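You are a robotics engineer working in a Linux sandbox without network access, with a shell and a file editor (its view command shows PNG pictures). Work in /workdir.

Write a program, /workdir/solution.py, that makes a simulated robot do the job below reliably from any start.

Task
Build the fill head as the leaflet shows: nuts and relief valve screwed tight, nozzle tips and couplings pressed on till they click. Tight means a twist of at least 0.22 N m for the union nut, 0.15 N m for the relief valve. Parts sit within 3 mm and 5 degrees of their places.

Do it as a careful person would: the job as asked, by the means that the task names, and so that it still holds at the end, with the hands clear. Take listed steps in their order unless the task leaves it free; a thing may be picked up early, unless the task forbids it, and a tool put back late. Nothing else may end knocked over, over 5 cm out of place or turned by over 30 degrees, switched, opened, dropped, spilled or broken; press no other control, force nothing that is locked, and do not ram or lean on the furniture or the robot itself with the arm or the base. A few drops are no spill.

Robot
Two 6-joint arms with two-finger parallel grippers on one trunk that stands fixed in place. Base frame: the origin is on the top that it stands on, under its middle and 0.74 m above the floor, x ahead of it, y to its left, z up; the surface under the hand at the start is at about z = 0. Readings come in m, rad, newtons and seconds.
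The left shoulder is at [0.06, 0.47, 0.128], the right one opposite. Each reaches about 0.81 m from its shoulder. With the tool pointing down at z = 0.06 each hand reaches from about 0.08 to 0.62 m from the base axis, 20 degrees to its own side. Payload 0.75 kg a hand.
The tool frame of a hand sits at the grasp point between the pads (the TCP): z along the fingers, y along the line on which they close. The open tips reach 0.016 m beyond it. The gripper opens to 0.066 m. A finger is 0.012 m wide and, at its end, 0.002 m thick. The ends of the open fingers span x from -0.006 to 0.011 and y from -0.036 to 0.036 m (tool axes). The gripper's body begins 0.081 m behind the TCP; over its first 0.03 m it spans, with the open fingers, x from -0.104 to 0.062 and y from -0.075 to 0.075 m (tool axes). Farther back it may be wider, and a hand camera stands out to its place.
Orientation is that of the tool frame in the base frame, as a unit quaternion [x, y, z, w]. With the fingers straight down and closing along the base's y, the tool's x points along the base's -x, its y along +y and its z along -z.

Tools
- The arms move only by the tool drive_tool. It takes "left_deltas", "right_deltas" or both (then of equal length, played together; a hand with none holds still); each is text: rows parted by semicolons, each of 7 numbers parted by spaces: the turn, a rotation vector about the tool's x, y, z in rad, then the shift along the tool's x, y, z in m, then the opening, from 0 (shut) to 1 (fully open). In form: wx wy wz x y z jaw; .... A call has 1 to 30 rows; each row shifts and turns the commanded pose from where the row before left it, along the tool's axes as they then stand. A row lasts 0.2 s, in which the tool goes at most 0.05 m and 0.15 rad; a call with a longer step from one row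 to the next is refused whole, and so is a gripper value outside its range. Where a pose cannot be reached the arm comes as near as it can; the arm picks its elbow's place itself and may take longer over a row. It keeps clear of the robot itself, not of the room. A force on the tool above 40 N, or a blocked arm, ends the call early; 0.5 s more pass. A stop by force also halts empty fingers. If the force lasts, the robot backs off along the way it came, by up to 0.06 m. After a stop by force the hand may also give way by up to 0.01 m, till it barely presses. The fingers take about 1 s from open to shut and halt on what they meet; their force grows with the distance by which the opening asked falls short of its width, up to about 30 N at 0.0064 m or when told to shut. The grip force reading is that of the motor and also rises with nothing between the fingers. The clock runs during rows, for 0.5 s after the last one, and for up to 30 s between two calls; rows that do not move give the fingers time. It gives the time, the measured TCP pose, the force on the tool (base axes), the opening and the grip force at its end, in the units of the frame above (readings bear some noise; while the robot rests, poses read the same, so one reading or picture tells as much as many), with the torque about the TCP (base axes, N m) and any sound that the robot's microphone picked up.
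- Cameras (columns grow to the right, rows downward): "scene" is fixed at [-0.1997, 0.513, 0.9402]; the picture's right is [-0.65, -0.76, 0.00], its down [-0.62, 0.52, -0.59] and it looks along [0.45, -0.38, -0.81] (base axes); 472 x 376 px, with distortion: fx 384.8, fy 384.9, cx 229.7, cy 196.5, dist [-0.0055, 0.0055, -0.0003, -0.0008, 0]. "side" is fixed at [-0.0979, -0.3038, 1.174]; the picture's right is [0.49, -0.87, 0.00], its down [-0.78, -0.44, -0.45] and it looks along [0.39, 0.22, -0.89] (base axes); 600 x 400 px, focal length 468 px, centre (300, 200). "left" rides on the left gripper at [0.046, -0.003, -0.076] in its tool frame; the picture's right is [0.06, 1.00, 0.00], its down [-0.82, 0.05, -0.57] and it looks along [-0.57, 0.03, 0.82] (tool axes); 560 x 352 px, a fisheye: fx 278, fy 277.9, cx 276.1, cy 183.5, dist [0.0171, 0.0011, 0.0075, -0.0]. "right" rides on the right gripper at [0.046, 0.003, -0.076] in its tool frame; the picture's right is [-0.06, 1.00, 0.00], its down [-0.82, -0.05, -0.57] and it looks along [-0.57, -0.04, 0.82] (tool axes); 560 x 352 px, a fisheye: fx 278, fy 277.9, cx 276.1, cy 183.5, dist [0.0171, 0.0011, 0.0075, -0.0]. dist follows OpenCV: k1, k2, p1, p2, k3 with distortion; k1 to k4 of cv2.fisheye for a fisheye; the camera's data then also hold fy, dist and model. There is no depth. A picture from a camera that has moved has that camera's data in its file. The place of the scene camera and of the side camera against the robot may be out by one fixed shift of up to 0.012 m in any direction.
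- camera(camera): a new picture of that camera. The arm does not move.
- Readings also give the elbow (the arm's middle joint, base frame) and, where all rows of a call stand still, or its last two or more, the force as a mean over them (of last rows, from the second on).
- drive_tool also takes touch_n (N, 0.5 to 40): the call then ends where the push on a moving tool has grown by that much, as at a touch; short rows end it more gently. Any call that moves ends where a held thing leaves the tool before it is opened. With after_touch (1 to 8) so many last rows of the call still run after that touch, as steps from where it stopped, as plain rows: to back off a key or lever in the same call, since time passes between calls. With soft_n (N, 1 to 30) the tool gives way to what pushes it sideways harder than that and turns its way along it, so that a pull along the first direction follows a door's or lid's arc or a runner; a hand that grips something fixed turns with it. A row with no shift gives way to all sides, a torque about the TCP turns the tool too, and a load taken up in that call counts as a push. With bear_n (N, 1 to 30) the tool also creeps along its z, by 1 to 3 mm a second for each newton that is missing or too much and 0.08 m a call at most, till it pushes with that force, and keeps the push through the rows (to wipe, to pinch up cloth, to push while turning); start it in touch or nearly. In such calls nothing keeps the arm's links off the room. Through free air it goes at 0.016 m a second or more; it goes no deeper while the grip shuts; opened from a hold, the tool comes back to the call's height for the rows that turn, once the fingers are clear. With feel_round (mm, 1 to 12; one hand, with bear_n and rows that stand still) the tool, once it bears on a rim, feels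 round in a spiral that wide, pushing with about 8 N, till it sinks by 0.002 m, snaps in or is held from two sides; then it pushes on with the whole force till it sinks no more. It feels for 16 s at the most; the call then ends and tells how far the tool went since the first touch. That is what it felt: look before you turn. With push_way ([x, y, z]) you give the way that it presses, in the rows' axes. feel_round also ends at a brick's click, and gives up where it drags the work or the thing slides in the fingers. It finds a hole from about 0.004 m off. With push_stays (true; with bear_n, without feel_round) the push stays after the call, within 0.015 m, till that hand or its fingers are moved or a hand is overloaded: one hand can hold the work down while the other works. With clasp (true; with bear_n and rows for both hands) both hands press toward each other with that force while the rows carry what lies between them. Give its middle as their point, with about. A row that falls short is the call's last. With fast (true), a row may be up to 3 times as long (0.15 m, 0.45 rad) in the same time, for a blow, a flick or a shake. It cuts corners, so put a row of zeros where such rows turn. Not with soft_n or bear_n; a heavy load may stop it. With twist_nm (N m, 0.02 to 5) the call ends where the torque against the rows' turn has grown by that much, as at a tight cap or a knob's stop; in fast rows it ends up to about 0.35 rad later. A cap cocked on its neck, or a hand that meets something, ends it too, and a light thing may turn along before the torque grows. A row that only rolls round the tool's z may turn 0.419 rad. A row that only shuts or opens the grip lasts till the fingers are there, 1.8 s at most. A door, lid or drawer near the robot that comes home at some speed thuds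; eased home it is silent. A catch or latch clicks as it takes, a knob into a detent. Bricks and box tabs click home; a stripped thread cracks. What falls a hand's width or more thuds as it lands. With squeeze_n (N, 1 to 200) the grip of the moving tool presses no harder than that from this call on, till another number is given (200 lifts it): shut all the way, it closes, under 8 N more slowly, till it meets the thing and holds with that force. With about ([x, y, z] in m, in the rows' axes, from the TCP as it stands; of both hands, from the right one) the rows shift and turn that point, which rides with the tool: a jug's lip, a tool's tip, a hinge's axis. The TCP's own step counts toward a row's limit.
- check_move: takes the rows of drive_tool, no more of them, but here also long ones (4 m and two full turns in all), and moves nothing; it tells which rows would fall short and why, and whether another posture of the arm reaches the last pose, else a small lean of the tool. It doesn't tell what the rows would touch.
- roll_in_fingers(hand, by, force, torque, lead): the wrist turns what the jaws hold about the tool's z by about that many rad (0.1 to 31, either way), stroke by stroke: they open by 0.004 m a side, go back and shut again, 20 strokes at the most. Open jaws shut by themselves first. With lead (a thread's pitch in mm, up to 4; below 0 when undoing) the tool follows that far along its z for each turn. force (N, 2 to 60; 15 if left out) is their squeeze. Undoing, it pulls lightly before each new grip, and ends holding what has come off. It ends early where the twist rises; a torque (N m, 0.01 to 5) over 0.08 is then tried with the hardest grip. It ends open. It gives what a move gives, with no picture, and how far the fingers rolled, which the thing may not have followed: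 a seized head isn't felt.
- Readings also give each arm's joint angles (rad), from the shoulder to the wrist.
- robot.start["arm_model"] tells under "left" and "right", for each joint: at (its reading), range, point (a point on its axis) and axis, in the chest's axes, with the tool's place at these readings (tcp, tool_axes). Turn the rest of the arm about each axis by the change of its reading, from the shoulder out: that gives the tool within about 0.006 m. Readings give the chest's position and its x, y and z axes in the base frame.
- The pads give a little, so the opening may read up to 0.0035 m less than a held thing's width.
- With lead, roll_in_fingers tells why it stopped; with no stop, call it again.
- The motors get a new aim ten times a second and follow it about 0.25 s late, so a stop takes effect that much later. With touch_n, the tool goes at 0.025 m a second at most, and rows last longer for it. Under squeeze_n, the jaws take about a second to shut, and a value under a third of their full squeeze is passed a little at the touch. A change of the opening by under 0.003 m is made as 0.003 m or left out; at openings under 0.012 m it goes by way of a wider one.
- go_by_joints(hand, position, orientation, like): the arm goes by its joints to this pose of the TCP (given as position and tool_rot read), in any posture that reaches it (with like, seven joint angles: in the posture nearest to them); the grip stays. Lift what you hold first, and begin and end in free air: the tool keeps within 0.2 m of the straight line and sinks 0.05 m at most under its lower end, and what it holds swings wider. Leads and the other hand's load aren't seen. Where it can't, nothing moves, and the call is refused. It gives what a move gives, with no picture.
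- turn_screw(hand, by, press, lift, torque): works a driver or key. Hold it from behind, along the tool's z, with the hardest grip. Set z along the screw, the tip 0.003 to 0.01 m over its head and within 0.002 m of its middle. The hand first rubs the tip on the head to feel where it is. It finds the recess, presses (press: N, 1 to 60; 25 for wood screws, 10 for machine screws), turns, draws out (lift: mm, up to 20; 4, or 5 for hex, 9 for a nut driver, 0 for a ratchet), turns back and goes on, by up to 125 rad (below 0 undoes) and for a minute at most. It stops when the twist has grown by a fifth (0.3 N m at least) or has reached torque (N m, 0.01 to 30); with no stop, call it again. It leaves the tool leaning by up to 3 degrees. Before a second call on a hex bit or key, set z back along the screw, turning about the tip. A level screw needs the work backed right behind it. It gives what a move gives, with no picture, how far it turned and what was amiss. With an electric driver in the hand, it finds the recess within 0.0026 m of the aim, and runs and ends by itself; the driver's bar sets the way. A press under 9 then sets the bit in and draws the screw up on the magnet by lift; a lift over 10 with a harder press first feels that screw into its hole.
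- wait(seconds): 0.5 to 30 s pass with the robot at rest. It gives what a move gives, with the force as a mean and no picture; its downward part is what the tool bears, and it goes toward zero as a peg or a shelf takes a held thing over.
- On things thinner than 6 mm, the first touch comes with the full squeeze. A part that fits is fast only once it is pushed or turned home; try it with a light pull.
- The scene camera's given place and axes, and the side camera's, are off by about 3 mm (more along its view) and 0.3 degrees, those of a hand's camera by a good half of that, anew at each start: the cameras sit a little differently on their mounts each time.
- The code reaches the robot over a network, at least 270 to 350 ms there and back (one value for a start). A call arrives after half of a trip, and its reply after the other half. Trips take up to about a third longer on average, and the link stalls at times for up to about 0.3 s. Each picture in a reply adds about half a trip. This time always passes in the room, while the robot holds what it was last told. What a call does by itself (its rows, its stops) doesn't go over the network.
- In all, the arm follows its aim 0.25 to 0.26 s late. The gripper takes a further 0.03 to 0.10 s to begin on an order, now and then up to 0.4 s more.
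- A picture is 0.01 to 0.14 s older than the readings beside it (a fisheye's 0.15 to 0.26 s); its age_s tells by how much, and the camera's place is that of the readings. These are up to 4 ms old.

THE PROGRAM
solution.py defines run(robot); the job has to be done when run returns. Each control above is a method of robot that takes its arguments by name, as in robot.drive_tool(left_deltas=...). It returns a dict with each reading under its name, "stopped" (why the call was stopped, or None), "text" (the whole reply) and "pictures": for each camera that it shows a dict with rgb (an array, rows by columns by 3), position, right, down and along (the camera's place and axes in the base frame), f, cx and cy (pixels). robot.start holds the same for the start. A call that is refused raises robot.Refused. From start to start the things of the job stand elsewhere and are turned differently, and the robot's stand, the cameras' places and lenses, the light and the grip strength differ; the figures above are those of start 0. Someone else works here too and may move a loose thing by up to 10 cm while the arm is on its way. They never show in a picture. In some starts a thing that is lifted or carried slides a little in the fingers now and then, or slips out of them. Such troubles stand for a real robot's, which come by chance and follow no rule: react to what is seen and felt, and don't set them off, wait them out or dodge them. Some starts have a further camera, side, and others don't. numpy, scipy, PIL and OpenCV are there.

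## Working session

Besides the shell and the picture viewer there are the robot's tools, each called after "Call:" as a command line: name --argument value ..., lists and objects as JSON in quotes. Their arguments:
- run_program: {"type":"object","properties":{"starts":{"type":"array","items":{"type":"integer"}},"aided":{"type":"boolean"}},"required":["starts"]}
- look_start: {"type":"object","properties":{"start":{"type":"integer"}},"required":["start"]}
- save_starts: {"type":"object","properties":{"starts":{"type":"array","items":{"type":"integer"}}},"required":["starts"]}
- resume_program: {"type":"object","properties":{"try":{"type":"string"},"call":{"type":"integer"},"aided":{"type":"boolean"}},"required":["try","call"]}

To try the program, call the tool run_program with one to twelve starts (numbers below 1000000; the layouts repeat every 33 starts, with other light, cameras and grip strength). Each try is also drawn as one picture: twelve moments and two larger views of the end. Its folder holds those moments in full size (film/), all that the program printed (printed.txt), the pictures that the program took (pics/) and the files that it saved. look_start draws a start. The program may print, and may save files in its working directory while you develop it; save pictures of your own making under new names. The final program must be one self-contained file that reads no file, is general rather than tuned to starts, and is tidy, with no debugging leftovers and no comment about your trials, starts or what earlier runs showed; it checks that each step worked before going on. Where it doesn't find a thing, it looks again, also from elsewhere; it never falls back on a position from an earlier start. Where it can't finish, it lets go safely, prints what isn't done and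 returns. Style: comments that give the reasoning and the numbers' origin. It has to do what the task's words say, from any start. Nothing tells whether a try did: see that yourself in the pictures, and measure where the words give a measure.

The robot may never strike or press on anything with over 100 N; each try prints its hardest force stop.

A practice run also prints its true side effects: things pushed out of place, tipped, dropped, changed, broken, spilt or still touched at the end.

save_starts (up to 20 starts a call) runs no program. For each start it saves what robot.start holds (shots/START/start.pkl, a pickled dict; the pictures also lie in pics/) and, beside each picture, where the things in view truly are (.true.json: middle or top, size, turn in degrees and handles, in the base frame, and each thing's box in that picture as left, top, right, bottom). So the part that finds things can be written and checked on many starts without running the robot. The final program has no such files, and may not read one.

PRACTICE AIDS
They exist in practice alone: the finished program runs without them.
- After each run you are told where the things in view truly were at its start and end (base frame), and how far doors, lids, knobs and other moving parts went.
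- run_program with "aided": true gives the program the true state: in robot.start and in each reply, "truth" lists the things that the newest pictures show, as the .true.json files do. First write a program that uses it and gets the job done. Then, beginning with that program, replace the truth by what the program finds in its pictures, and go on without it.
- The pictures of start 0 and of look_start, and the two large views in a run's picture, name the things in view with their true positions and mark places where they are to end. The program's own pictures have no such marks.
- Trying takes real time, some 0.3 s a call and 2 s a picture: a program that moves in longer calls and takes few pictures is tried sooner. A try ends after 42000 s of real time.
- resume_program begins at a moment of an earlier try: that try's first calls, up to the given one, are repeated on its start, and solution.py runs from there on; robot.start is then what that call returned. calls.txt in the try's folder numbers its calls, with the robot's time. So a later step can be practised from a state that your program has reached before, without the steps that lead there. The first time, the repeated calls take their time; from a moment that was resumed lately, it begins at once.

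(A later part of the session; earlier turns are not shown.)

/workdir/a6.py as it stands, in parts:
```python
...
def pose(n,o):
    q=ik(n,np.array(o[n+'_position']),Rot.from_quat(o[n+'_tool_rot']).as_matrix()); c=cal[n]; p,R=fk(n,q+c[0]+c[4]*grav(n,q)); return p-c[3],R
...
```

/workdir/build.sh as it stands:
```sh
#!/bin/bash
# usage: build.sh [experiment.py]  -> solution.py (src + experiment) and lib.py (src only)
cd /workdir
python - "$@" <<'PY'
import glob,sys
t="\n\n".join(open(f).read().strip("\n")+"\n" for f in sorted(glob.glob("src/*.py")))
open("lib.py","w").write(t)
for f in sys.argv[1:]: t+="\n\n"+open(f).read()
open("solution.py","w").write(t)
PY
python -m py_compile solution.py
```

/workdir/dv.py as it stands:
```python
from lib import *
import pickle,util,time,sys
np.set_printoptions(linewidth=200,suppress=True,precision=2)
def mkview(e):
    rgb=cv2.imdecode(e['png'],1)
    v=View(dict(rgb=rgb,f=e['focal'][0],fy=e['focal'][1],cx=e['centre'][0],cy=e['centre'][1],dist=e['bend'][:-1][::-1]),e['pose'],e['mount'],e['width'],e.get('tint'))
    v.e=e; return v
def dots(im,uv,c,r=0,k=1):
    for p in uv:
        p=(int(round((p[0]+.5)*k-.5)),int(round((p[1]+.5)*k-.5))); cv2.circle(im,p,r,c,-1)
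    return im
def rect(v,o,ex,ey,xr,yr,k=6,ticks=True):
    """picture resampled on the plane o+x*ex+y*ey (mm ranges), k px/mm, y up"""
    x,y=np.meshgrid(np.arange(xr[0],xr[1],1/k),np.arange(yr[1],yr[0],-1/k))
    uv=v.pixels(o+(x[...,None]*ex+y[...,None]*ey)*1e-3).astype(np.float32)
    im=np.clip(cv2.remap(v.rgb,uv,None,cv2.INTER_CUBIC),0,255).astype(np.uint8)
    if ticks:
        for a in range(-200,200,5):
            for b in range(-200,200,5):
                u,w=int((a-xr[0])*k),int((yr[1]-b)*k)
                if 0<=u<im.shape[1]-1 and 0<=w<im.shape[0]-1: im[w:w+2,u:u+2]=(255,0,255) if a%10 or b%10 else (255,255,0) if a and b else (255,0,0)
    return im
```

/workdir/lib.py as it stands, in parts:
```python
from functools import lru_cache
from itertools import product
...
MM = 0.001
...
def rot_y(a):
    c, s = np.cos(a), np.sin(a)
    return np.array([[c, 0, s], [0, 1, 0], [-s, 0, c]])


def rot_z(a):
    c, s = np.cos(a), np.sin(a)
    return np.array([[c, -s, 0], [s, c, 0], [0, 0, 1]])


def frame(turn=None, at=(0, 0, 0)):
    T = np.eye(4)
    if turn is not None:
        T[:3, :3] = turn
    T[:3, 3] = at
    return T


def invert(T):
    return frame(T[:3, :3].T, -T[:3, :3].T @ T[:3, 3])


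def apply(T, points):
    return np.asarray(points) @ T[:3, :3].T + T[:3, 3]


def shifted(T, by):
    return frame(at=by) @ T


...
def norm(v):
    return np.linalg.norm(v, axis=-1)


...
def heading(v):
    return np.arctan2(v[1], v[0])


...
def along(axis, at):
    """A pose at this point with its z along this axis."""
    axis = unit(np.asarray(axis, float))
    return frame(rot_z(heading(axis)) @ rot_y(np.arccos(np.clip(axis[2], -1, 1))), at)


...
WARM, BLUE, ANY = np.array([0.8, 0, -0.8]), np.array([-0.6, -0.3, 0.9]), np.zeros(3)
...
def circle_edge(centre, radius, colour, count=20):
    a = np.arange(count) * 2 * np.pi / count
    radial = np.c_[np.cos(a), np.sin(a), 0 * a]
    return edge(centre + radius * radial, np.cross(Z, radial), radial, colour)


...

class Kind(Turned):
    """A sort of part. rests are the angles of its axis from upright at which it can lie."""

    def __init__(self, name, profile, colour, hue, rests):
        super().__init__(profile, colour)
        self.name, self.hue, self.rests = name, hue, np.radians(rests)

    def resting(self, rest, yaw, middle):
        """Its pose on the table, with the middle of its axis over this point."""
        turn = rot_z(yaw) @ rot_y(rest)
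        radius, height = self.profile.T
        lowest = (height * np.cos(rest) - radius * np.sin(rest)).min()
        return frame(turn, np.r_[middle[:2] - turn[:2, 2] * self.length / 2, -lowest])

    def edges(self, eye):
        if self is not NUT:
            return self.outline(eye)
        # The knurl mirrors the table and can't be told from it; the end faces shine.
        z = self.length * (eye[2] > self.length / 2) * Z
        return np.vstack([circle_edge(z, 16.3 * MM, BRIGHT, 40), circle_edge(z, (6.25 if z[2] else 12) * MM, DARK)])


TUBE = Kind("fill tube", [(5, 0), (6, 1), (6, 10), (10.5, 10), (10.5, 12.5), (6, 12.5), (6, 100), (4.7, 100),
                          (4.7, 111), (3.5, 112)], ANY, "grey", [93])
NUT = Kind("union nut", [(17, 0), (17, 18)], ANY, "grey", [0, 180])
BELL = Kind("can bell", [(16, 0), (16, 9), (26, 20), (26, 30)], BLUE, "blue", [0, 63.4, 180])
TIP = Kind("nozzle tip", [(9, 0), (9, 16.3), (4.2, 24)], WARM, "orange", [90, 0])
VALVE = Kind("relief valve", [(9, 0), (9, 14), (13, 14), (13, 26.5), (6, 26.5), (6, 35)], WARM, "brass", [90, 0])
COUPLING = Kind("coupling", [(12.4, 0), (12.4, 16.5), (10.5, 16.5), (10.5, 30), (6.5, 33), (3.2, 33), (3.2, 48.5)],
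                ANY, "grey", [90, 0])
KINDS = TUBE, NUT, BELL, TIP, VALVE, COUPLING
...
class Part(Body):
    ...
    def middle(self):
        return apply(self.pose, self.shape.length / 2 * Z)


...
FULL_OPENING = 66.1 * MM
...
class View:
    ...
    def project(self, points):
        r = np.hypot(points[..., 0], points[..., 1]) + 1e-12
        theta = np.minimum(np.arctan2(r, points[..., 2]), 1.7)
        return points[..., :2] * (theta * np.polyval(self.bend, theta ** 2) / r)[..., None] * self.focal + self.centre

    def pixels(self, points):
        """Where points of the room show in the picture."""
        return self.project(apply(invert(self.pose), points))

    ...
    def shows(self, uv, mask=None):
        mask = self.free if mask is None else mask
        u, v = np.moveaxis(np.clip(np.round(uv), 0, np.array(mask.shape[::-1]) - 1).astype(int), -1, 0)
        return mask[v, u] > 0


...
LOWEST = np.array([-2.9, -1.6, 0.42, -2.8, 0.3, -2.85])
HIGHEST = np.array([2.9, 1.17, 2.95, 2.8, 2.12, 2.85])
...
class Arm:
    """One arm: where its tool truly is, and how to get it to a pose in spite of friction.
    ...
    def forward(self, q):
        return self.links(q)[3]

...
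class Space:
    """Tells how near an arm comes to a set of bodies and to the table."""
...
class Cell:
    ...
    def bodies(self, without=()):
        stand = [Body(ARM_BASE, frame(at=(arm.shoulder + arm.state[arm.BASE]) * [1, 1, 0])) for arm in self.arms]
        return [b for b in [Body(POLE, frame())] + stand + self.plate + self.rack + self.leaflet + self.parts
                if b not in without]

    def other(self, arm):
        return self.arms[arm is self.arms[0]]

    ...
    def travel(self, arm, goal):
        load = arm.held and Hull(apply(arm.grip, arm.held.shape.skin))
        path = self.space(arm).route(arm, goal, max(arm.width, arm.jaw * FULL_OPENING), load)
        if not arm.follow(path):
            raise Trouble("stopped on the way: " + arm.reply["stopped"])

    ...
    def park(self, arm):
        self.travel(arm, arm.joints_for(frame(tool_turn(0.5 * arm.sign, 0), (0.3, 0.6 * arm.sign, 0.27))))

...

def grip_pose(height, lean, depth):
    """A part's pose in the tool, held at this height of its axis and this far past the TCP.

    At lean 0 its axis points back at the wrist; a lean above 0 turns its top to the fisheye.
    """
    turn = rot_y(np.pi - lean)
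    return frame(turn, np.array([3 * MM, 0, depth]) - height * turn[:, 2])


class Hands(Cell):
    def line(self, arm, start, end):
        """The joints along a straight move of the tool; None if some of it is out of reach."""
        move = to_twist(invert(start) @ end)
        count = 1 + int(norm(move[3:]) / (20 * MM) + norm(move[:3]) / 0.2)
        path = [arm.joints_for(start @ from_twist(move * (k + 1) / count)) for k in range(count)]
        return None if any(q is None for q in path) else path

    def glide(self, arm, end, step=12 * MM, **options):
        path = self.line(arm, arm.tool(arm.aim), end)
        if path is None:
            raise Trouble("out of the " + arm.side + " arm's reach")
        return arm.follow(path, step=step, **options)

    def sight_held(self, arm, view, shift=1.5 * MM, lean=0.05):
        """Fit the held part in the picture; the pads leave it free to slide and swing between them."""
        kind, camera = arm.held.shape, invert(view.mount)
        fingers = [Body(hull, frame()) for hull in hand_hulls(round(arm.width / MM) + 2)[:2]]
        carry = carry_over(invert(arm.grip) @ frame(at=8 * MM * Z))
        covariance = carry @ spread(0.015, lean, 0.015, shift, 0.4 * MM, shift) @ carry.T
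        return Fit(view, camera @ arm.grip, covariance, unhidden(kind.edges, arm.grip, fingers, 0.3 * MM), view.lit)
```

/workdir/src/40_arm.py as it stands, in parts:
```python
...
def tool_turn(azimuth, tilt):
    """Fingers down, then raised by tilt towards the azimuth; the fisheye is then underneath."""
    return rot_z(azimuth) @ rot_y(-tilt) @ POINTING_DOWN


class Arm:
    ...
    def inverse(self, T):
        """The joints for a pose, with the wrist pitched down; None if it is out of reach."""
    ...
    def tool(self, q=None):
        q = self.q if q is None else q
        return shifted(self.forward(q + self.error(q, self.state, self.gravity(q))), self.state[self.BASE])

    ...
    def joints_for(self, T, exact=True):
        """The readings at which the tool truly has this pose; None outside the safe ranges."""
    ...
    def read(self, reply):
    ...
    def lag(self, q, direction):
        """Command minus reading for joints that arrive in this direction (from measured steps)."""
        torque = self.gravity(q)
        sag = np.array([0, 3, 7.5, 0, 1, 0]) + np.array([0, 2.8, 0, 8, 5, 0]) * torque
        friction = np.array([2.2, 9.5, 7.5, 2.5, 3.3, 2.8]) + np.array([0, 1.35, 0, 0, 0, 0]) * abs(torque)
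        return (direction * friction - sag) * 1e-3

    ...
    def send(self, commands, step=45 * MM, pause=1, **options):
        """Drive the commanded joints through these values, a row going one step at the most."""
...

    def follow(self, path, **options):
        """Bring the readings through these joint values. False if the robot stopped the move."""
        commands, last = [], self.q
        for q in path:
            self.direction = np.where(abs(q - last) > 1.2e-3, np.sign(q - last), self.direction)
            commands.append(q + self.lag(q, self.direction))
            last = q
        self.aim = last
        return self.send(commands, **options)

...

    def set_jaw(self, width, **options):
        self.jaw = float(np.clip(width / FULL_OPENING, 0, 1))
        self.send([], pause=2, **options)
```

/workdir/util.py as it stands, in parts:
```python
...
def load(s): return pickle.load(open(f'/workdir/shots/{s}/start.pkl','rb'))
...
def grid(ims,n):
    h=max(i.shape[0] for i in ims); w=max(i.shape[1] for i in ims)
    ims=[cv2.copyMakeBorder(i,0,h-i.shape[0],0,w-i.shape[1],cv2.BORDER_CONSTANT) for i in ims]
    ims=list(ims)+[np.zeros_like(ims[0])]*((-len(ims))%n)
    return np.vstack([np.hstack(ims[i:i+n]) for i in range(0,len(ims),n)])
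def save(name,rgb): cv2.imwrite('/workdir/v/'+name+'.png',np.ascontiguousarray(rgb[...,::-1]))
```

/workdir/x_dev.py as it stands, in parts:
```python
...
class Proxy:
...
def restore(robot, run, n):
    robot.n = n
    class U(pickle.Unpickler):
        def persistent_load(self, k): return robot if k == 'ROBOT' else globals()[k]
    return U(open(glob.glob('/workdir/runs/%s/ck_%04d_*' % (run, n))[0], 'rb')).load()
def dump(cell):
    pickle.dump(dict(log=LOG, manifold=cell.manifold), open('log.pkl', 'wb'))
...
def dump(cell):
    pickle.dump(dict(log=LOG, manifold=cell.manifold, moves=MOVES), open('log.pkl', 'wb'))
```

```bash
cd /workdir && cat > a12.py <<'E'
from dv import *
import lib
M=pickle.load(open('runs/'+sys.argv[1]+'/log.pkl','rb'))['moves']
np.set_printoptions(formatter={'float':lambda x:'%5.1f'%x})
a=Arm.__new__(Arm); a.shoulder=np.array([.06,.47,.128])
for m in M[1:]:
    e=(a.forward(m['q'])-a.forward(m['aim']))[:3,3]; e=rot_z(-m['aim'][0])@e
    print(''.join('-0+'[int(d)+1] for d in m['d']),'q-aim',(m['q']-m['aim'])*1e3,'rtz',e*1e3)
E
python a12.py 016_start0
```

```text
++++-- q-aim [  0.2   0.3  -3.9   2.1  -2.1   0.4] rtz [  1.6   0.5   1.0]
+++--- q-aim [  0.6  -1.2  -3.2   2.0  -1.7  -3.4] rtz [  1.5   0.6   1.4]
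+---++ q-aim [  1.3   3.7  -2.2  -1.7  -0.0   4.6] rtz [  0.5   0.2  -1.0]
-+++-- q-aim [ -0.1  -1.3  -5.0   2.0   0.1  -0.1] rtz [  1.8   0.3   1.9]
----+- q-aim [ -0.5   6.4  -7.1   0.8   0.7   2.0] rtz [  1.7  -0.1  -0.8]
-++--- q-aim [ -0.4   2.0  -7.0  -1.2   2.3  -1.0] rtz [  1.7  -0.4   1.0]
---++- q-aim [ -1.2   5.9  -8.3   0.7   2.6  -0.6] rtz [  1.8  -0.4  -0.2]
++++-- q-aim [  1.4  -0.7  -4.9   4.2  -0.3   0.4] rtz [  1.7   1.4   1.6]
----+- q-aim [  0.7   2.4  -1.2  -3.3  -2.0   2.5] rtz [  0.7  -0.3  -0.7]
-+++-- q-aim [  0.0  -0.6  -5.7  -0.2  -0.2  -1.0] rtz [  2.0  -0.0   1.8]
---++- q-aim [  0.3   2.6  -4.2   0.8   1.7   0.9] rtz [  0.8   0.3   0.1]
-+++-- q-aim [  0.3  -2.5  -1.6   2.0  -2.1  -3.8] rtz [  1.1   0.5   1.5]
----++ q-aim [ -0.6   3.9  -3.5   0.8  -0.4   3.9] rtz [  1.0  -0.1  -0.7]
-++--- q-aim [ -2.0   0.2  -6.4   1.9   0.0  -4.0] rtz [  2.1  -0.5   1.6]
+---++ q-aim [  1.2   2.3  -2.2  -3.3  -1.1   7.0] rtz [  0.8  -0.1  -0.4]
-+++-- q-aim [ -0.1  -0.2  -5.1   5.3   3.9  -1.1] rtz [  0.9   0.9   1.5]
----+- q-aim [ -1.4   0.7  -2.8   1.2   0.2   1.0] rtz [  0.8  -0.4   0.5]
+++--- q-aim [  1.4   1.3  -7.8  -1.2   3.8  -3.1] rtz [  1.7   0.4   1.5]
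---+++ q-aim [  0.3   6.7 -11.6   1.9   9.3   5.1] rtz [  1.4   0.5   0.4]
-++--- q-aim [  0.2  -3.4  -2.0  -2.8   0.3   0.3] rtz [  0.9  -0.4   2.0]
---++- q-aim [ -0.7  -2.4   4.0   3.8  -4.9   0.7] rtz [ -0.1   0.4  -0.0]
-++--- q-aim [  0.2  -1.8  -7.1  -1.7   8.1   0.0] rtz [  0.9  -0.2   2.7]
---++- q-aim [ -0.6   5.4 -10.0   0.2   6.7   0.3] rtz [  1.5  -0.2   0.5]
-+++-- q-aim [ -1.0  -2.9  -6.4   3.5   5.6  -3.5] rtz [  1.3   0.2   3.0]
----++ q-aim [ -1.1   2.1  -4.1   0.8   2.1   3.9] rtz [  0.7  -0.3   0.3]
-++--- q-aim [ -1.7  -4.6  -2.6   0.3  -1.4   3.3] rtz [  1.5  -0.7   2.7]
+---+- q-aim [  2.1  -1.1  -4.3  -2.9   2.7   0.1] rtz [  0.8   0.4   1.7]
-+++-- q-aim [ -1.1  -2.5  -6.0   3.5   4.7  -1.6] rtz [  1.3   0.2   2.7]
----++ q-aim [ -1.5   1.3  -5.0   0.2   5.8   3.3] rtz [  0.3  -0.6   0.9]
+-+--- q-aim [  1.8  -0.9  -8.5  -2.8   6.6   5.6] rtz [  1.3   0.3   2.8]
-+++-- q-aim [  1.6  -1.4  -1.7   1.4   1.1   1.6] rtz [  0.3   1.0   1.1]
-++--- q-aim [  1.1  -3.5  -2.6   1.4   4.2   1.0] rtz [  0.1   0.8   2.3]
-++--- q-aim [  0.0  -3.5  -4.7   1.9   4.5  -0.4] rtz [  0.7   0.4   2.9]
-++--- q-aim [ -0.6  -3.4  -6.4   2.5   4.1   0.6] rtz [  1.3   0.2   3.3]
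-++--- q-aim [ -0.3  -3.5  -4.1   2.6   1.8   0.4] rtz [  1.1   0.4   2.7]
-++--- q-aim [ -0.1  -2.3  -6.0   2.2   4.5   0.6] rtz [  1.1   0.4   2.7]
-++--- q-aim [ -0.2  -5.1  -2.7   0.2   3.6   1.1] rtz [  0.4  -0.0   3.0]
-++--- q-aim [ -0.4  -3.8  -5.2   0.3   4.8  -1.3] rtz [  0.9  -0.1   3.1]
-++--+ q-aim [ -0.3  -4.1  -0.6   0.5   0.6  -1.6] rtz [  0.3  -0.0   2.0]
-++--+ q-aim [ -0.9  -5.5  -3.2   0.5   4.5  -2.3] rtz [  0.5  -0.3   3.3]
-++--+ q-aim [ -0.6  -5.2  -1.5   0.6   2.5  -2.3] rtz [  0.3  -0.1   2.7]
-++--+ q-aim [ -1.0  -5.5  -2.4   0.7   3.8  -2.9] rtz [  0.4  -0.3   3.1]
-++--+ q-aim [ -0.8  -4.2  -4.2   0.8   4.2  -2.9] rtz [  0.8  -0.2   3.0]
-++--+ q-aim [ -0.9  -4.9  -2.4   0.9   3.1  -3.3] rtz [  0.5  -0.2   2.8]
-++--+ q-aim [ -0.8  -4.1  -4.0   1.0   4.0  -3.4] rtz [  0.8  -0.2   2.9]
-++--+ q-aim [ -1.1  -6.0  -1.8   1.1   3.5  -0.0] rtz [  0.3  -0.3   3.1]
-++--+ q-aim [ -0.6  -3.2  -4.1   0.8   4.9   2.7] rtz [  0.6  -0.1   2.5]
-++--- q-aim [ -1.6  -5.4  -0.9   0.9   4.0   1.5] rtz [ -0.1  -0.5   2.6]
+++--- q-aim [ -0.3  -6.2  -0.7   1.9   0.7  -0.3] rtz [  0.6   0.2   2.9]
+---+- q-aim [  0.8   0.4  -4.7   0.2   6.4  -4.5] rtz [  0.1   0.4   1.2]
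+++--+ q-aim [  2.8  -2.1  -4.5  -1.2   6.1   6.0] rtz [  0.2   1.0   2.2]
-++--- q-aim [  1.6  -4.4  -3.8  -0.7   5.7   6.4] rtz [  0.2   0.6   3.0]
-++--- q-aim [  1.0  -6.6  -2.4   0.3   2.9  -0.7] rtz [  0.4   0.5   3.6]
-++--- q-aim [ -0.0  -5.5  -0.6   0.4   0.0  -4.0] rtz [  0.4   0.0   2.6]
-++--+ q-aim [ -0.7  -3.5  -3.4  -1.0   6.5   1.6] rtz [ -0.1  -0.5   2.5]
-++--- q-aim [ -1.0  -4.9  -2.0   0.0   2.7  -1.3] rtz [  0.3  -0.4   2.7]
-++--+ q-aim [ -1.2  -6.4  -1.4   0.1   3.6  -1.7] rtz [  0.1  -0.5   3.2]
+++--+ q-aim [  1.0  -5.5   0.0  -2.3   2.7   1.1] rtz [ -0.3   0.0   2.4]
++++-+ q-aim [  3.8  -5.9   0.3  -1.7   0.8   3.5] rtz [  0.0   1.4   2.5]
-+++-- q-aim [  4.2  -4.9  -1.6  -1.6   1.7   3.7] rtz [  0.4   1.5   2.6]
-+++-- q-aim [  3.7  -4.4  -2.8  -1.5   2.4   3.0] rtz [  0.6   1.3   2.7]
-+++-- q-aim [  3.5  -6.6   0.0  -1.4   1.8   4.5] rtz [  0.0   1.3   2.9]
-+++-- q-aim [  3.3  -6.4  -1.8  -1.3   3.4   4.1] rtz [  0.3   1.2   3.3]
-+++-- q-aim [  3.2  -7.2   0.8  -1.7   3.5   3.9] rtz [ -0.5   1.1   2.9]
-+++-- q-aim [  2.8  -7.8   1.2  -1.1   1.9   3.1] rtz [ -0.3   1.0   3.1]
-+++-- q-aim [  2.4  -6.9   0.8  -1.0   1.3   2.5] rtz [ -0.1   0.9   2.8]
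-+++-- q-aim [  2.7  -9.0   5.2  -1.4   0.9   2.7] rtz [ -1.3   0.9   2.5]
-+-+-- q-aim [  0.8  -6.6   1.2   0.8   3.2  -0.3] rtz [ -0.5   0.5   2.6]
-+++-- q-aim [  0.5  -8.6   2.2   1.9   0.3  -1.2] rtz [ -0.1   0.6   3.2]
-++--- q-aim [ -0.1  -7.4   0.8   1.9   0.4  -2.1] rtz [  0.2   0.3   3.0]
----++ q-aim [ -0.1  -2.8  -1.6  -1.4   4.1  -0.7] rtz [ -0.2  -0.3   1.7]
+-++-+ q-aim [ -0.6  -4.9  -2.2   0.7   9.0   0.4] rtz [ -1.2   0.0   2.5]
-+--+- q-aim [  4.1  -7.3   0.0  -0.4   2.9   3.3] rtz [ -0.4   1.7   3.2]
-++--- q-aim [ -0.5  -6.3  -4.3  -1.3   7.9  -4.8] rtz [  0.3  -0.4   3.9]
+-++-+ q-aim [  1.9  -7.4   3.1  -4.6   2.1   3.9] rtz [ -1.6   0.1   1.9]
-+--+- q-aim [  0.3  -4.2  -0.5  -1.3   4.2   5.6] rtz [ -0.5  -0.1   2.0]
-+++-- q-aim [ -0.4  -7.6   1.7   3.6   2.2  -3.1] rtz [ -0.4   0.5   2.9]
+-++-+ q-aim [  1.8  -6.4   3.8  -2.1   0.2   2.4] rtz [ -1.3   0.4   1.4]
-+--+- q-aim [  1.3  -6.9  -0.1  -0.9   4.7   4.5] rtz [ -0.6   0.4   3.1]
-++--- q-aim [ -0.8  -9.8   3.6  -0.2  -0.4  -1.9] rtz [ -0.3  -0.4   3.3]
+-++-+ q-aim [ -0.4  -4.6   1.5   3.2   0.5  -1.0] rtz [ -0.6   0.4   1.6]
-+--+- q-aim [  3.5  -3.0  -0.5  -1.3   3.1   2.9] rtz [ -0.4   1.3   1.5]
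-+++-- q-aim [  2.3  -7.5   0.2  -1.2   4.5  -2.2] rtz [ -0.4   0.8   3.2]
+-++-+ q-aim [  4.3  -4.8  -2.0  -3.2   5.8   6.4] rtz [ -0.9   1.4   2.4]
-+--+- q-aim [  1.1 -11.7   7.9   0.1  -2.5   3.9] rtz [ -1.4   0.5   2.9]
-++--- q-aim [ -2.0  -8.1   1.3   1.9   0.8  -9.8] rtz [  0.1  -0.5   3.2]
+-++-+ q-aim [  0.3  -3.5  -1.3   0.7   6.5   0.8] rtz [ -1.0   0.4   1.7]
-+--+- q-aim [  0.9  -8.5   5.8   3.8  -0.8   0.5] rtz [ -1.3   1.1   2.1]
-++--- q-aim [  0.1  -8.7   3.2   0.3  -3.1  -3.2] rtz [  0.2   0.1   2.9]
+-++-+ q-aim [  7.0  -0.6  -8.2  -8.8   7.4  11.7] rtz [  0.4   1.7   2.4]
-+--+- q-aim [  4.1  -7.2   1.4  -0.8   3.4   7.3] rtz [ -0.8   1.6   2.8]
-++--- q-aim [  0.2 -11.5   5.7   0.3  -2.7  -1.2] rtz [ -0.5   0.1   3.5]
+-++-+ q-aim [  1.8  -3.1  -4.2  -2.8   6.3   6.5] rtz [ -0.3   0.5   2.4]
-+--+- q-aim [  2.8  -4.1   0.2   2.8   4.4   0.9] rtz [ -0.8   1.8   1.8]
-++--- q-aim [ -1.5 -11.6   9.5   3.5  -9.8  -8.3] rtz [ -0.3  -0.0   2.5]
```

```bash
cd /workdir && python - <<'E'
import re
s=open('src/40_arm.py').read()
a=s.index('    def follow(self'); b=s.index('    def set_jaw')
s=s[:a]+'''    def follow(self, path, free=True, **options):
        """Bring the readings through these joint values. False if the robot stopped the move."""
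        commands = []
        for q in path:
            self.direction = np.where(abs(q - self.aim) > 1.2e-3, np.sign(q - self.aim), self.direction)
            self.aim = q
            commands.append(q + self.lag(q, self.direction))
        if not self.send(commands, **options):
            return False
        if free:
            self.trim()
        return True

    def trim(self):
        """Book what a free move has left over as an error in the command, so the next makes up for it.

        The tool's place drifts slowly, so most of its error stays; its turn mostly scatters.
        """
        aimed, reached = self.forward(self.aim), self.forward(self.q)
        standing = self.inverse(frame(aimed[:3, :3], reached[:3, 3]))
        if standing is not None and norm(reached[:3, 3] - aimed[:3, 3]) < 10 * MM:
            self.command = self.command + 0.7 * (standing - self.aim) + 0.25 * (self.q - standing)

    def miss(self, T, point=(0, 0, 0)):
        """How far a point that rides with the tool is from where this pose would have it."""
        return apply(T, point) - apply(self.tool(), point)

    def home_in(self, T, point=(0, 0, 0), within=0.5 * MM, tries=4):
        """Come down to the pose again until a point of the tool is that near its place, seen from above.

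        Every joint backs off and arrives the way it will go on, so that friction acts alike each time.
        """
        for _ in range(tries):
            q, above = self.joints_for(T), self.joints_for(shifted(T, 3 * MM * Z))
            if q is None or above is None or norm(self.miss(T, point) * [1, 1, 0.25]) < within:
                return
            onward = np.where(abs(q - above) > 0.4e-3, np.sign(q - above), np.where(self.direction < 0, -1, 1))
            back = q - onward * np.maximum(abs(q - above), [3e-3, 6e-3, 4e-3, 3e-3, 3e-3, 3e-3])
            self.follow([back, back, q])

'''+s[b:]
open('src/40_arm.py','w').write(s)
E
cat > x_e.py <<'E'
def run(robot):
    robot = Proxy(robot); cell = restore(robot, '012_start0', 137); L, R = cell.arms; M = cell.manifold[:3, 3]; P = cell.parts
    np.set_printoptions(precision=1, formatter={'float': lambda x: '%4.1f' % x})
    try:
        cell.park(R)
        for p, az, tilt in (((0.46, 0.30, 0.05), -0.4, 0), ((0.2, 0.1, 0.08), -1.2, 0), ((0.33, 0.09, 0.2), -1, 0), ((0.3, 0.08, 0.2), 0, 0.7), ((0.3, -0.1, 0.2), -1.1, 0.7), ((0.4, 0.5, 0.05), 1.5, 0.7), ((0.3, 0.55, 0.04), 0.5, 0)):
            T = frame(tool_turn(az, tilt), p); q = L.joints_for(shifted(T, 0.03 * Z))
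            if q is None: print('no', p); continue
            cell.travel(L, q); out = [L.miss(shifted(T, 0.03 * Z))]; cell.glide(L, T); out.append(L.miss(T))
            for k in range(4): L.home_in(T, within=0, tries=1); out.append(L.miss(T))
            print(*[o * 1e3 for o in out]); out = []
            for k in range(1, 5): cell.glide(L, shifted(T, -0.003 * k * Z)); out.append(L.miss(shifted(T, -0.003 * k * Z)))
            print('   down', *[o * 1e3 for o in out])
            cell.glide(L, shifted(T, 0.03 * Z))
    except Trouble: traceback.print_exc()
    finally: dump(cell)
E
./build.sh x_dev.py x_h.py x_e.py
```

```text
(no output)
```

Call:
resume_program --try "012_start0" --call 137

```text
start 0: the program ran to its end; ended at 441 s after 78 calls; force stops 0; side effects: none; picture: runs/017_start0/film.png
truly, at the start (base frame, m): fill tube middle [0.319, 0.345, 0.066], turned -92.0 degrees; can bell middle [0.364, -0.358, 0.015], turned 137.0 degrees; fill tube middle [0.318, 0.3, 0.066], turned -92.0 degrees; can bell middle [0.578, -0.431, 0.015], turned -54.0 degrees; fill tube middle [0.316, 0.256, 0.066], turned -92.0 degrees; can bell middle [0.346, -0.628, 0.015], turned -25.0 degrees; fill tube middle [0.314, 0.211, 0.066], turned -92.0 degrees; can bell middle [0.146, -0.215, 0.015], turned 42.0 degrees; union nut middle [0.078, 0.276, 0.009], turned -59.0 degrees; nozzle tip middle [0.31, -0.492, 0.009], turned -25.0 degrees; union nut middle [0.428, 0.018, 0.009], turned -163.0 degrees; nozzle tip middle [0.421, -0.251, 0.009], turned -155.0 degrees; union nut middle [0.587, 0.28, 0.009], turned 36.0 degrees; nozzle tip middle [0.25, -0.299, 0.009], turned -113.0 degrees; union nut middle [0.459, 0.182, 0.009],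 turned -136.0 degrees; nozzle tip middle [0.476, -0.373, 0.009], turned -123.0 degrees
truly, at the end (base frame, m): fill tube middle [0.319, 0.345, 0.066], turned -92.0 degrees; can bell middle [0.364, -0.358, 0.015], turned 137.0 degrees; fill tube middle [0.318, 0.3, 0.066], turned -92.0 degrees; can bell middle [0.578, -0.431, 0.015], turned -54.0 degrees; fill tube middle [0.316, 0.256, 0.066], turned -92.0 degrees; can bell middle [0.346, -0.628, 0.015], turned -25.0 degrees; fill tube middle [0.332, 0.025, 0.102], turned -93.0 degrees; can bell middle [0.146, -0.215, 0.015], turned 42.0 degrees; union nut middle [0.078, 0.276, 0.009], turned -59.0 degrees; nozzle tip middle [0.31, -0.492, 0.009], turned -25.0 degrees; union nut middle [0.428, 0.018, 0.009], turned -163.0 degrees; nozzle tip middle [0.421, -0.251, 0.009], turned -155.0 degrees; union nut middle [0.587, 0.28, 0.009], turned 36.0 degrees; nozzle tip middle [0.25, -0.299, 0.009], turned -113.0 degrees; union nut middle [0.459, 0.182, 0.009], turned -136.0 degrees; nozzle tip middle [0.476, -0.373, 0.009], turned -123.0 degrees
[-2.4 -0.0 -1.4] [-0.2 -1.1 -0.3] [ 0.6  0.4  0.6] [ 0.4  0.4 -0.1] [-0.1  0.6 -0.2] [-0.7 -0.8 -1.1]
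   down [-0.5 -0.7  0.2] [-0.2 -1.0 -0.1] [-0.6 -0.9 -0.1] [ 0.5  0.0  0.9]
[ 0.1  1.5 -2.6] [ 1.3  0.4 -1.4] [ 0.6 -0.2 -0.0] [-0.1  1.4 -0.1] [ 0.2 -0.4  0.5] [ 0.0  0.4 -1.1]
   down [ 0.1  0.6  0.1] [ 0.1  0.3  0.3] [ 0.3 -0.3 -0.1] [ 0.5 -0.6 -0.1]
[ 0.1 -0.6  0.3] [-1.6  0.2  0.3] [ 0.2  0.3  0.9] [-0.1  0.5 -0.7] [ 0.2 -0.1  0.5] [-0.2  0.1 -0.1]
   down [-0.2  0.0  0.1] [ 0.1 -0.9 -0.0] [-0.1 -0.6 -2.4] [-0.2 -0.3 -2.7]
[ 0.7  1.5  1.0] [ 1.3  1.9 -0.6] [-0.7 -1.3 -0.2] [-0.4 -0.2 -1.0] [-0.4 -0.1 -0.7] [ 0.1 -0.7 -0.1]
   down [ 0.5  0.5  0.6] [ 0.9  0.4  0.8] [ 0.8  0.8 -0.1] [ 0.5  0.5  0.1]
[-1.8 -1.4  0.0] [-2.4 -0.8  0.6] [ 1.8  0.2  2.3] [ 0.5  0.5 -2.7] [ 0.3  0.0  0.0] [ 0.5  0.5 -1.6]
   down [ 0.1 -0.3 -0.8] [-0.4  0.6 -0.2] [-0.0 -0.1  3.2] [-0.7 -0.4  0.8]
[-0.8  0.5 -1.6] [-0.9 -0.1 -1.2] [-0.0  0.5 -0.1] [-0.2  0.4 -0.1] [ 0.5 -1.0 -0.1] [-1.1  0.3 -0.5]
   down [ 0.6 -0.2 -0.3] [ 0.1  0.3 -0.1] [ 0.2  0.1  0.2] [-0.1  0.3  0.6]
[-0.7 -0.1 -0.5] [-0.0  0.1 -1.4] [-0.4  0.0 -0.2] [-0.5  0.3 -0.1] [-0.0 -0.2 -0.2] [ 0.4  0.3 -0.1]
   down [ 0.2 -0.2  0.2] [ 0.3 -0.1  0.2] [-0.0  0.1  0.1] [-0.8 -0.0 -0.1]
```

```bash
cd /workdir
python - <<'E'
s=open('/workdir/src/25_things.py').read()
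a=s.index('class Kind'); b=s.index('    def resting')
s=s[:a]+'''class Kind(Turned):
    """A sort of part.

    rests are the angles of its axis from upright at which it can lie, and waist is the height
    (mm) on its axis at which it is gripped.
    """

    def __init__(self, name, profile, colour, hue, rests, waist):
        super().__init__(profile, colour)
        self.name, self.hue, self.rests, self.waist = name, hue, np.radians(rests), waist * MM
        self.girth = 2 * np.interp(self.waist, *self.profile.T[::-1])

'''+s[b:]
s=s.replace('"grey", [93])','"grey", [93], 88)').replace('"grey", [0, 180])','"grey", [0, 180], 12)').replace('[0, 63.4, 180])','[0, 63.4, 180], 25)')
s=s.replace('"orange", [90, 0])','"orange", [90, 0], 10)').replace('"brass", [90, 0])','"brass", [90, 0], 20)').replace('"grey", [90, 0])','"grey", [90, 0], 11)')
open('/workdir/src/25_things.py','w').write(s)
E
cat > src/55_grasps.py <<'E'
# --------------------------------------------------------------------------
# Choosing grips. The pads always close across a part's axis, so a grip is
# given by the hand's lean from that axis and its spin about it.
# --------------------------------------------------------------------------

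LEANS = np.radians([0, 180] + [side * lean for lean in (12, 25, 37, 45, 52, 62, 76, 90, 110, 128, 143, 160)
                               for side in (1, -1)])
SPINS = np.arange(24) * np.pi / 12
# The point (tool axes) that grips: in the pads' middle, 6 mm short of their ends.
PAD = np.array([3.5, 0, 10]) * MM
# Beyond this tilt of the hand its body meets the table or the manifold.
MOST_TILT = 1.1
# What a hand must keep from other things at a grip; it is placed to about 1.5 mm.
LEAST_GAP, EASY_GAP = 2.5 * MM, 12 * MM


def grip_pose(kind, lean):
    """A part's pose in the tool. At lean 0 its top points at the wrist; above 0, to the fisheye's side."""
    turn = rot_y(np.pi - lean)
    return frame(turn, PAD - kind.waist * turn[:, 2])


def opening(kind):
    """The opening at which the fingers pass a part, with 5 mm to spare on each side."""
    return min(kind.girth + 10 * MM, FULL_OPENING)


def strain(q):
    """A cost that grows near the joints' limits, where the arm is placed less well."""
    return 0.3 * abs(q[3]) + 0.1 * abs(q[5]) + (np.maximum(0.25 - np.minimum(q - LOWEST, HIGHEST - q), 0) * 4).sum()


Hold = namedtuple("Hold", "cost arm grip tool")


class Station:
    """A pose at which a part is taken up or set down, by a straight move of rise from above."""

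    def __init__(self, cell, part, pose, rise):
        self.cell, self.part, self.pose, self.rise = cell, part, pose, rise
        self.spaces, self.holds = {}, {}

    def hold(self, arm, lean):
        """The best way for this arm to hold the part here at this lean; None if there is none."""
        if (arm, lean) not in self.holds:
            self.holds[arm, lean] = self.search(arm, grip_pose(self.part.shape, lean))
        return self.holds[arm, lean]

    def search(self, arm, grip):
        options, best, upright = [], None, along(self.pose[:3, 2], self.pose[:3, 3])
        for spin in SPINS:
            tool = upright @ frame(rot_z(spin)) @ invert(grip)
            tilt = np.arccos(-tool[2, 2].clip(-1, 1))
            if tilt < MOST_TILT and abs(tool[2, 1]) < 0.1 and (q := arm.joints_for(tool, False)) is not None:
                options.append(Hold(strain(q) + tilt, arm, grip, tool))
        for option in sorted(options, key=lambda hold: hold.cost):
            if best and option.cost > best.cost:
                break
            gap = self.gap(arm, option.tool)
            cost = option.cost + 3 * max(0, 1 - gap / EASY_GAP)
            if gap > LEAST_GAP and (not best or cost < best.cost):
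                best = option._replace(cost=cost)
        return best

    def gap(self, arm, tool):
        """The least gap that the open hand keeps on its way down to this pose."""
        if arm not in self.spaces:
            self.spaces[arm] = Space(self.cell.bodies([self.part]))
        least = np.inf
        for height in np.linspace(0, self.rise, 2 + int(self.rise / (25 * MM))):
            q = arm.joints_for(shifted(tool, height * Z), False)
            least = min(least, 0 if q is None else self.spaces[arm].gap(arm, q, opening(self.part.shape)))
            if least <= LEAST_GAP:
                break
        return least

    def link(self, other):
        """The best pair of holds by which one arm takes the part from here to another station."""
        pairs = [(take, give) for arm in self.cell.arms for lean in LEANS
                 if (take := self.hold(arm, lean)) and (give := other.hold(arm, lean))]
        return min(pairs, key=lambda pair: pair[0].cost + pair[1].cost, default=None)
E
sed -i 's/^from functools import lru_cache/from collections import namedtuple\nfrom functools import lru_cache/' src/10_geometry.py
python - <<'E'
s=open('/workdir/src/60_hands.py').read()
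a=s.index('def grip_pose'); b=s.index('class Hands')
open('/workdir/src/60_hands.py','w').write(s[:a]+s[b:])
E
cat > off.py <<'E'
# offline: restore a checkpoint without a robot
from dv import *
import lib,glob
class Dummy: n=0
def load(run,n=None):
    class U(pickle.Unpickler):
        def persistent_load(self,k): return Dummy() if k=='ROBOT' else getattr(lib,k)
        def find_class(self,m,k): return getattr(lib,k) if m in('<run_path>','__main__') else super().find_class(m,k)
    f=sorted(glob.glob('runs/%s/ck_%s*'%(run,'' if n is None else '%04d'%n)))[-1 if n is None else 0]
    return U(open(f,'rb')).load()
E
./build.sh && cat > t6.py <<'E'
from off import *
c=load('011_start0',108); M=c.manifold; P=c.parts
def sh(st):
    t=time.time(); o=[]
    for arm in c.arms:
        o.append(arm.side[0]+': '+' '.join('%d(%.1f,az%d)'%(round(np.degrees(l)),h.cost,np.degrees(heading(h.tool[:3,2]+1e-3*-h.tool[:3,0]))) for l in sorted(LEANS) if (h:=st.hold(arm,l))))
    print('   ',*o,'%.1fs'%(time.time()-t))
for i,p in enumerate(P):
    print(i,p.shape.name,(p.middle()*1e3).round(),round(np.degrees(heading(p.pose[:3,2])))); sh(Station(c,p,p.pose,0.04))
E
python t6.py
```

```text
0 union nut [ 77. 273.   9.] -17
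    l: -52(2.5,az-167) -45(2.0,az-152) -37(1.7,az177) -25(1.4,az163) -12(0.8,az-93) 0(0.2,az170) 12(0.7,az104) 25(1.1,az103) 37(1.3,az103) r: -52(2.8,az103) 0.5s
1 can bell [ 145. -218.   15.] -144
    l: -62(2.5,az-99) -52(1.4,az-114) -45(1.0,az-99) -37(0.7,az-84) 37(1.4,az-99) 45(2.3,az-99) r: -62(2.2,az-24) -52(1.4,az155) -45(1.2,az-24) -37(1.0,az-174) -25(0.8,az35) -12(0.2,az65) 0(0.0,az55) 12(0.2,az-99) 25(0.4,az-99) 37(0.7,az-99) 45(2.0,az-99) 0.2s
2 coupling [ 156. -375.   12.] -28
    l:  r:  0.0s
3 relief valve [215.  -3.  13.] 75
    l: -110(2.1,az75) -90(2.6,az75) 90(1.7,az-104) 110(1.2,az75) r: -110(1.5,az75) -90(2.3,az75) 0.0s
4 nozzle tip [ 249. -301.    9.] -113
    l:  r: -90(1.7,az-112) -76(1.8,az67) -62(3.1,az67) 52(4.2,az67) 62(3.0,az67) 76(1.6,az67) 90(0.9,az67) 0.0s
5 fill tube [313. 209.  66.] 0
    l: -62(1.6,az60) -52(1.3,az75) -45(1.2,az75) -37(1.0,az180) -25(0.7,az0) -12(0.3,az-75) 0(0.0,az-60) 12(0.2,az135) 25(0.5,az135) 37(0.7,az165) 45(1.0,az75) 52(1.2,az75) 62(1.4,az45) r: -62(1.5,az45) -52(1.2,az90) -45(0.9,az75) 45(1.8,az60) 52(1.3,az90) 62(1.6,az45) 0.1s
6 fill tube [314. 254.  66.] 0
    l: -62(1.8,az0) -52(1.5,az0) -45(1.3,az0) -37(1.1,az0) -25(0.7,az0) -12(0.3,az-75) 0(0.0,az-60) 12(0.3,az180) 25(0.5,az180) 37(0.8,az180) 45(0.9,az180) 52(1.4,az0) 62(1.6,az0) r: 62(3.7,az90) 0.2s
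7 fill tube [316. 299.  66.] 0
    l: -62(1.8,az0) -52(1.5,az0) -45(1.3,az0) -37(1.0,az0) -25(0.7,az0) -12(0.3,az-75) 0(0.1,az-60) 12(0.3,az180) 25(0.5,az180) 37(0.7,az180) 45(0.9,az180) 52(1.4,az-165) 62(1.6,az0) r:  0.2s
8 fill tube [317. 344.  66.] 0
    l: -62(1.5,az-135) -52(1.3,az-150) -45(1.2,az-150) -37(0.9,az-45) -25(0.5,az-30) -12(0.3,az-15) 0(0.1,az0) 12(0.3,az180) 25(0.5,az180) 37(0.7,az180) 45(0.9,az180) 52(1.1,az-150) 62(1.3,az-135) r:  0.1s
9 nozzle tip [ 310. -494.    9.] -25
    l:  r: -110(2.5,az-25) -90(1.1,az154) -76(1.6,az154) -62(2.0,az154) -52(2.2,az154) 90(1.9,az154) 110(2.7,az-25) 0.0s
10 can bell [ 346. -629.   16.] -79
    l:  r: -62(1.6,az85) -52(1.3,az85) -45(1.2,az85) -37(1.0,az-139) -25(0.8,az10) -12(0.2,az-34) 0(0.0,az59) 12(0.2,az160) 25(0.5,az160) 37(0.7,az160) 45(1.9,az160) 0.1s
11 can bell [ 363. -361.   16.] -163
    l:  r: -62(1.6,az122) -52(1.3,az137) -45(1.2,az137) -37(1.0,az137) -25(0.8,az62) -12(0.2,az17) 0(0.0,az17) 12(0.2,az-162) 25(0.5,az-162) 37(0.7,az-177) 45(1.8,az-177) 0.2s
12 coupling [ 423. -168.   13.] -5
    l:  r: -110(0.9,az-5) -90(0.1,az174) -76(2.8,az174) 52(1.5,az174) 62(1.3,az174) 76(0.8,az174) 90(0.3,az174) 110(1.5,az-5) 0.1s
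13 nozzle tip [ 420. -253.    9.] -155
    l:  r: 76(1.5,az24) 90(0.9,az-155) 0.0s
14 union nut [428.  16.   9.] 77
    l: -52(2.0,az-103) -45(1.8,az-118) -37(1.6,az-88) -25(1.1,az-73) -12(0.6,az-59) 0(0.8,az-106) 12(0.8,az-117) 25(1.3,az-118) 37(2.4,az-118) r: -52(2.0,az106) -45(1.8,az106) -37(1.6,az91) -25(1.1,az76) -12(0.6,az46) 12(0.8,az92) 25(1.3,az107) 37(1.6,az106) 0.5s
15 union nut [460. 179.   9.] -175
    l: -52(1.9,az-130) -45(1.8,az-129) -37(1.6,az-129) -25(1.1,az-54) -12(0.6,az-38) 0(0.2,az-1) 12(0.6,az-175) 25(1.0,az-175) 37(1.5,az-114) r:  0.5s
16 nozzle tip [ 476. -375.    9.] -123
    l:  r: -110(1.9,az-123) -90(1.2,az-123) -76(1.7,az56) -62(2.2,az56) -52(2.5,az56) 37(3.0,az56) 45(2.8,az56) 52(2.6,az56) 62(2.2,az56) 76(1.6,az56) 90(1.3,az-123) 0.1s
17 can bell [ 577. -433.   15.] 127
    l:  r: -62(1.6,az81) -52(1.4,az96) -45(1.2,az96) -37(1.0,az111) -25(0.5,az6) -12(0.2,az5) 0(0.0,az-42) 12(0.2,az-172) 25(0.6,az126) 37(0.9,az111) 45(2.3,az96) 0.1s
18 union nut [587. 277.   9.] 167
    l: -52(2.0,az-87) -45(1.8,az-87) -37(1.6,az-57) -25(1.0,az-27) -12(0.6,az-27) 0(0.1,az-12) 12(0.8,az-100) 25(1.2,az-101) 37(1.6,az-102) r:  0.3s
```

```bash
cd /workdir && cat util.py | head -40; python - <<'E'
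from off import *
import json
c=load('011_start0',108)
L=pickle.load(open('runs/009_start0/log.pkl','rb'))['log']
vs=[mkview(e) for e in L]
o=[]
for base in (np.array([.06,-.47,.05]),):
    sc=sorted(vs,key=lambda v:-v.shows(v.pixels(circle_edge(base,.1,ANY)[:,:3])).mean()+norm(v.pose[:3,3]-base))
    for v in sc[:4]:
        im=np.clip(255*(v.rgb/255)**.6,0,255).astype(np.uint8); im=cv2.resize(im,None,fx=1.4,fy=1.4)
        for r,z,col in((108,0,(255,0,0)),(108,22,(255,255,0)),(75,22,(0,255,255)),(60,79,(255,0,255)),(50,128,(0,255,0))):
            dots(im,v.pixels(circle_edge(base*[1,1,0]+z*MM*Z,r*MM,ANY,60)[:,:3]),col,1,1.4)
        o.append(im)
util.save('m',util.grid(o,2))
E
```

```text
import numpy as np, cv2, pickle, json, os, glob
def load(s): return pickle.load(open(f'/workdir/shots/{s}/start.pkl','rb'))
def truth(s):
    return json.load(open(f'/workdir/shots/{s}/pics/000_scene.true.json'))['things']
def project(p, P):
    P=np.asarray(P,float); sh=P.shape[:-1]; P=P.reshape(-1,3)
    R=np.array([p['right'],p['down'],p['along']],float)
    c=(P-np.array(p['position']))@R.T
    m=p.get('model'); fy=p.get('fy',p['f'])
    if m=='fisheye':
        r=np.hypot(c[:,0],c[:,1])+1e-12; th=np.arctan2(r,c[:,2]); k=p['dist']
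        d=th*(1+k[0]*th**2+k[1]*th**4+k[2]*th**6+k[3]*th**8)
        x=c[:,0]/r*d; y=c[:,1]/r*d
    else:
        x=c[:,0]/c[:,2]; y=c[:,1]/c[:,2]
        if m=='radial':
            k1,k2,p1,p2,k3=p['dist']; r2=x*x+y*y; g=1+k1*r2+k2*r2**2+k3*r2**3
            x,y=x*g+2*p1*x*y+p2*(r2+2*x*x), y*g+p1*(r2+2*y*y)+2*p2*x*y
    return np.stack([p['f']*x+p['cx'], fy*y+p['cy']],-1).reshape(sh+(2,))
def topdown(p,z=0.0,x=(-0.1,0.8),y=(-0.8,0.7),res=0.003):
    xs=np.arange(x[1],x[0],-res); ys=np.arange(y[1],y[0],-res)
    X,Y=np.meshgrid(xs,ys,indexing='ij')
    uv=project(p,np.stack([X,Y,X*0+z],-1)).astype(np.float32)
    return cv2.remap(p['rgb'],uv[...,0],uv[...,1],cv2.INTER_CUBIC)
def grid(ims,n):
    h=max(i.shape[0] for i in ims); w=max(i.shape[1] for i in ims)
    ims=[cv2.copyMakeBorder(i,0,h-i.shape[0],0,w-i.shape[1],cv2.BORDER_CONSTANT) for i in ims]
    ims=list(ims)+[np.zeros_like(ims[0])]*((-len(ims))%n)
    return np.vstack([np.hstack(ims[i:i+n]) for i in range(0,len(ims),n)])
def save(name,rgb): cv2.imwrite('/workdir/v/'+name+'.png',np.ascontiguousarray(rgb[...,::-1]))
```

View /workdir/v/m.png

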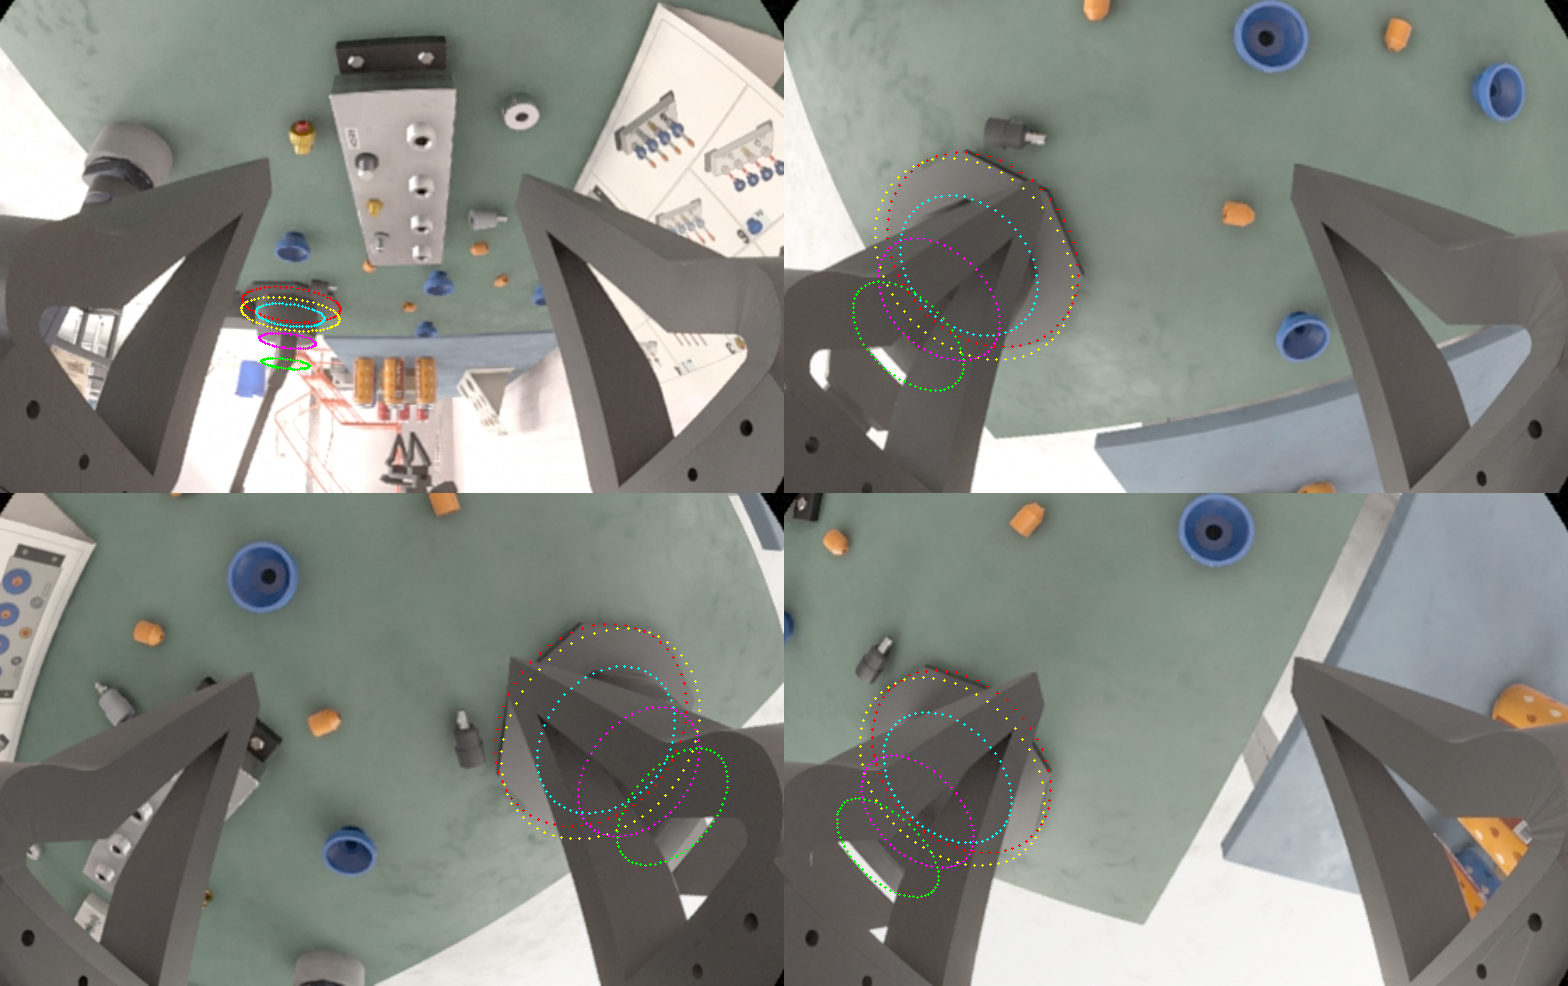

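```bash
cd /workdir && python - <<'E'
from off import *
o=[]
for s,cam,base in ((0,'scene',(.06,-.47)),(0,'side',(.06,.47)),(5,'scene',(.06,-.47)),(5,'side',(.06,.47))):
    S=util.load(s); p=S['pictures'].get(cam)
    if p is None: continue
    b=np.r_[base,0]; k=5
    im=cv2.resize(np.clip(255*(p['rgb']/255)**.45,0,255).astype(np.uint8),None,fx=k,fy=k,interpolation=cv2.INTER_CUBIC)
    for r,z,col in((108,0,(255,0,0)),(85,30,(255,255,0)),(72,75,(0,255,255)),(50,128,(0,255,0))):
        dots(im,util.project(p,circle_edge(b+z*MM*Z,r*MM,ANY,40)[:,:3]),col,1,k)
    u,v=(util.project(p,b+.06*Z)*k).astype(int); o.append(im[max(v-300,0):v+300,max(u-350,0):u+350])
util.save('m',util.grid(o,2))
E
```

```text
(no output)
```

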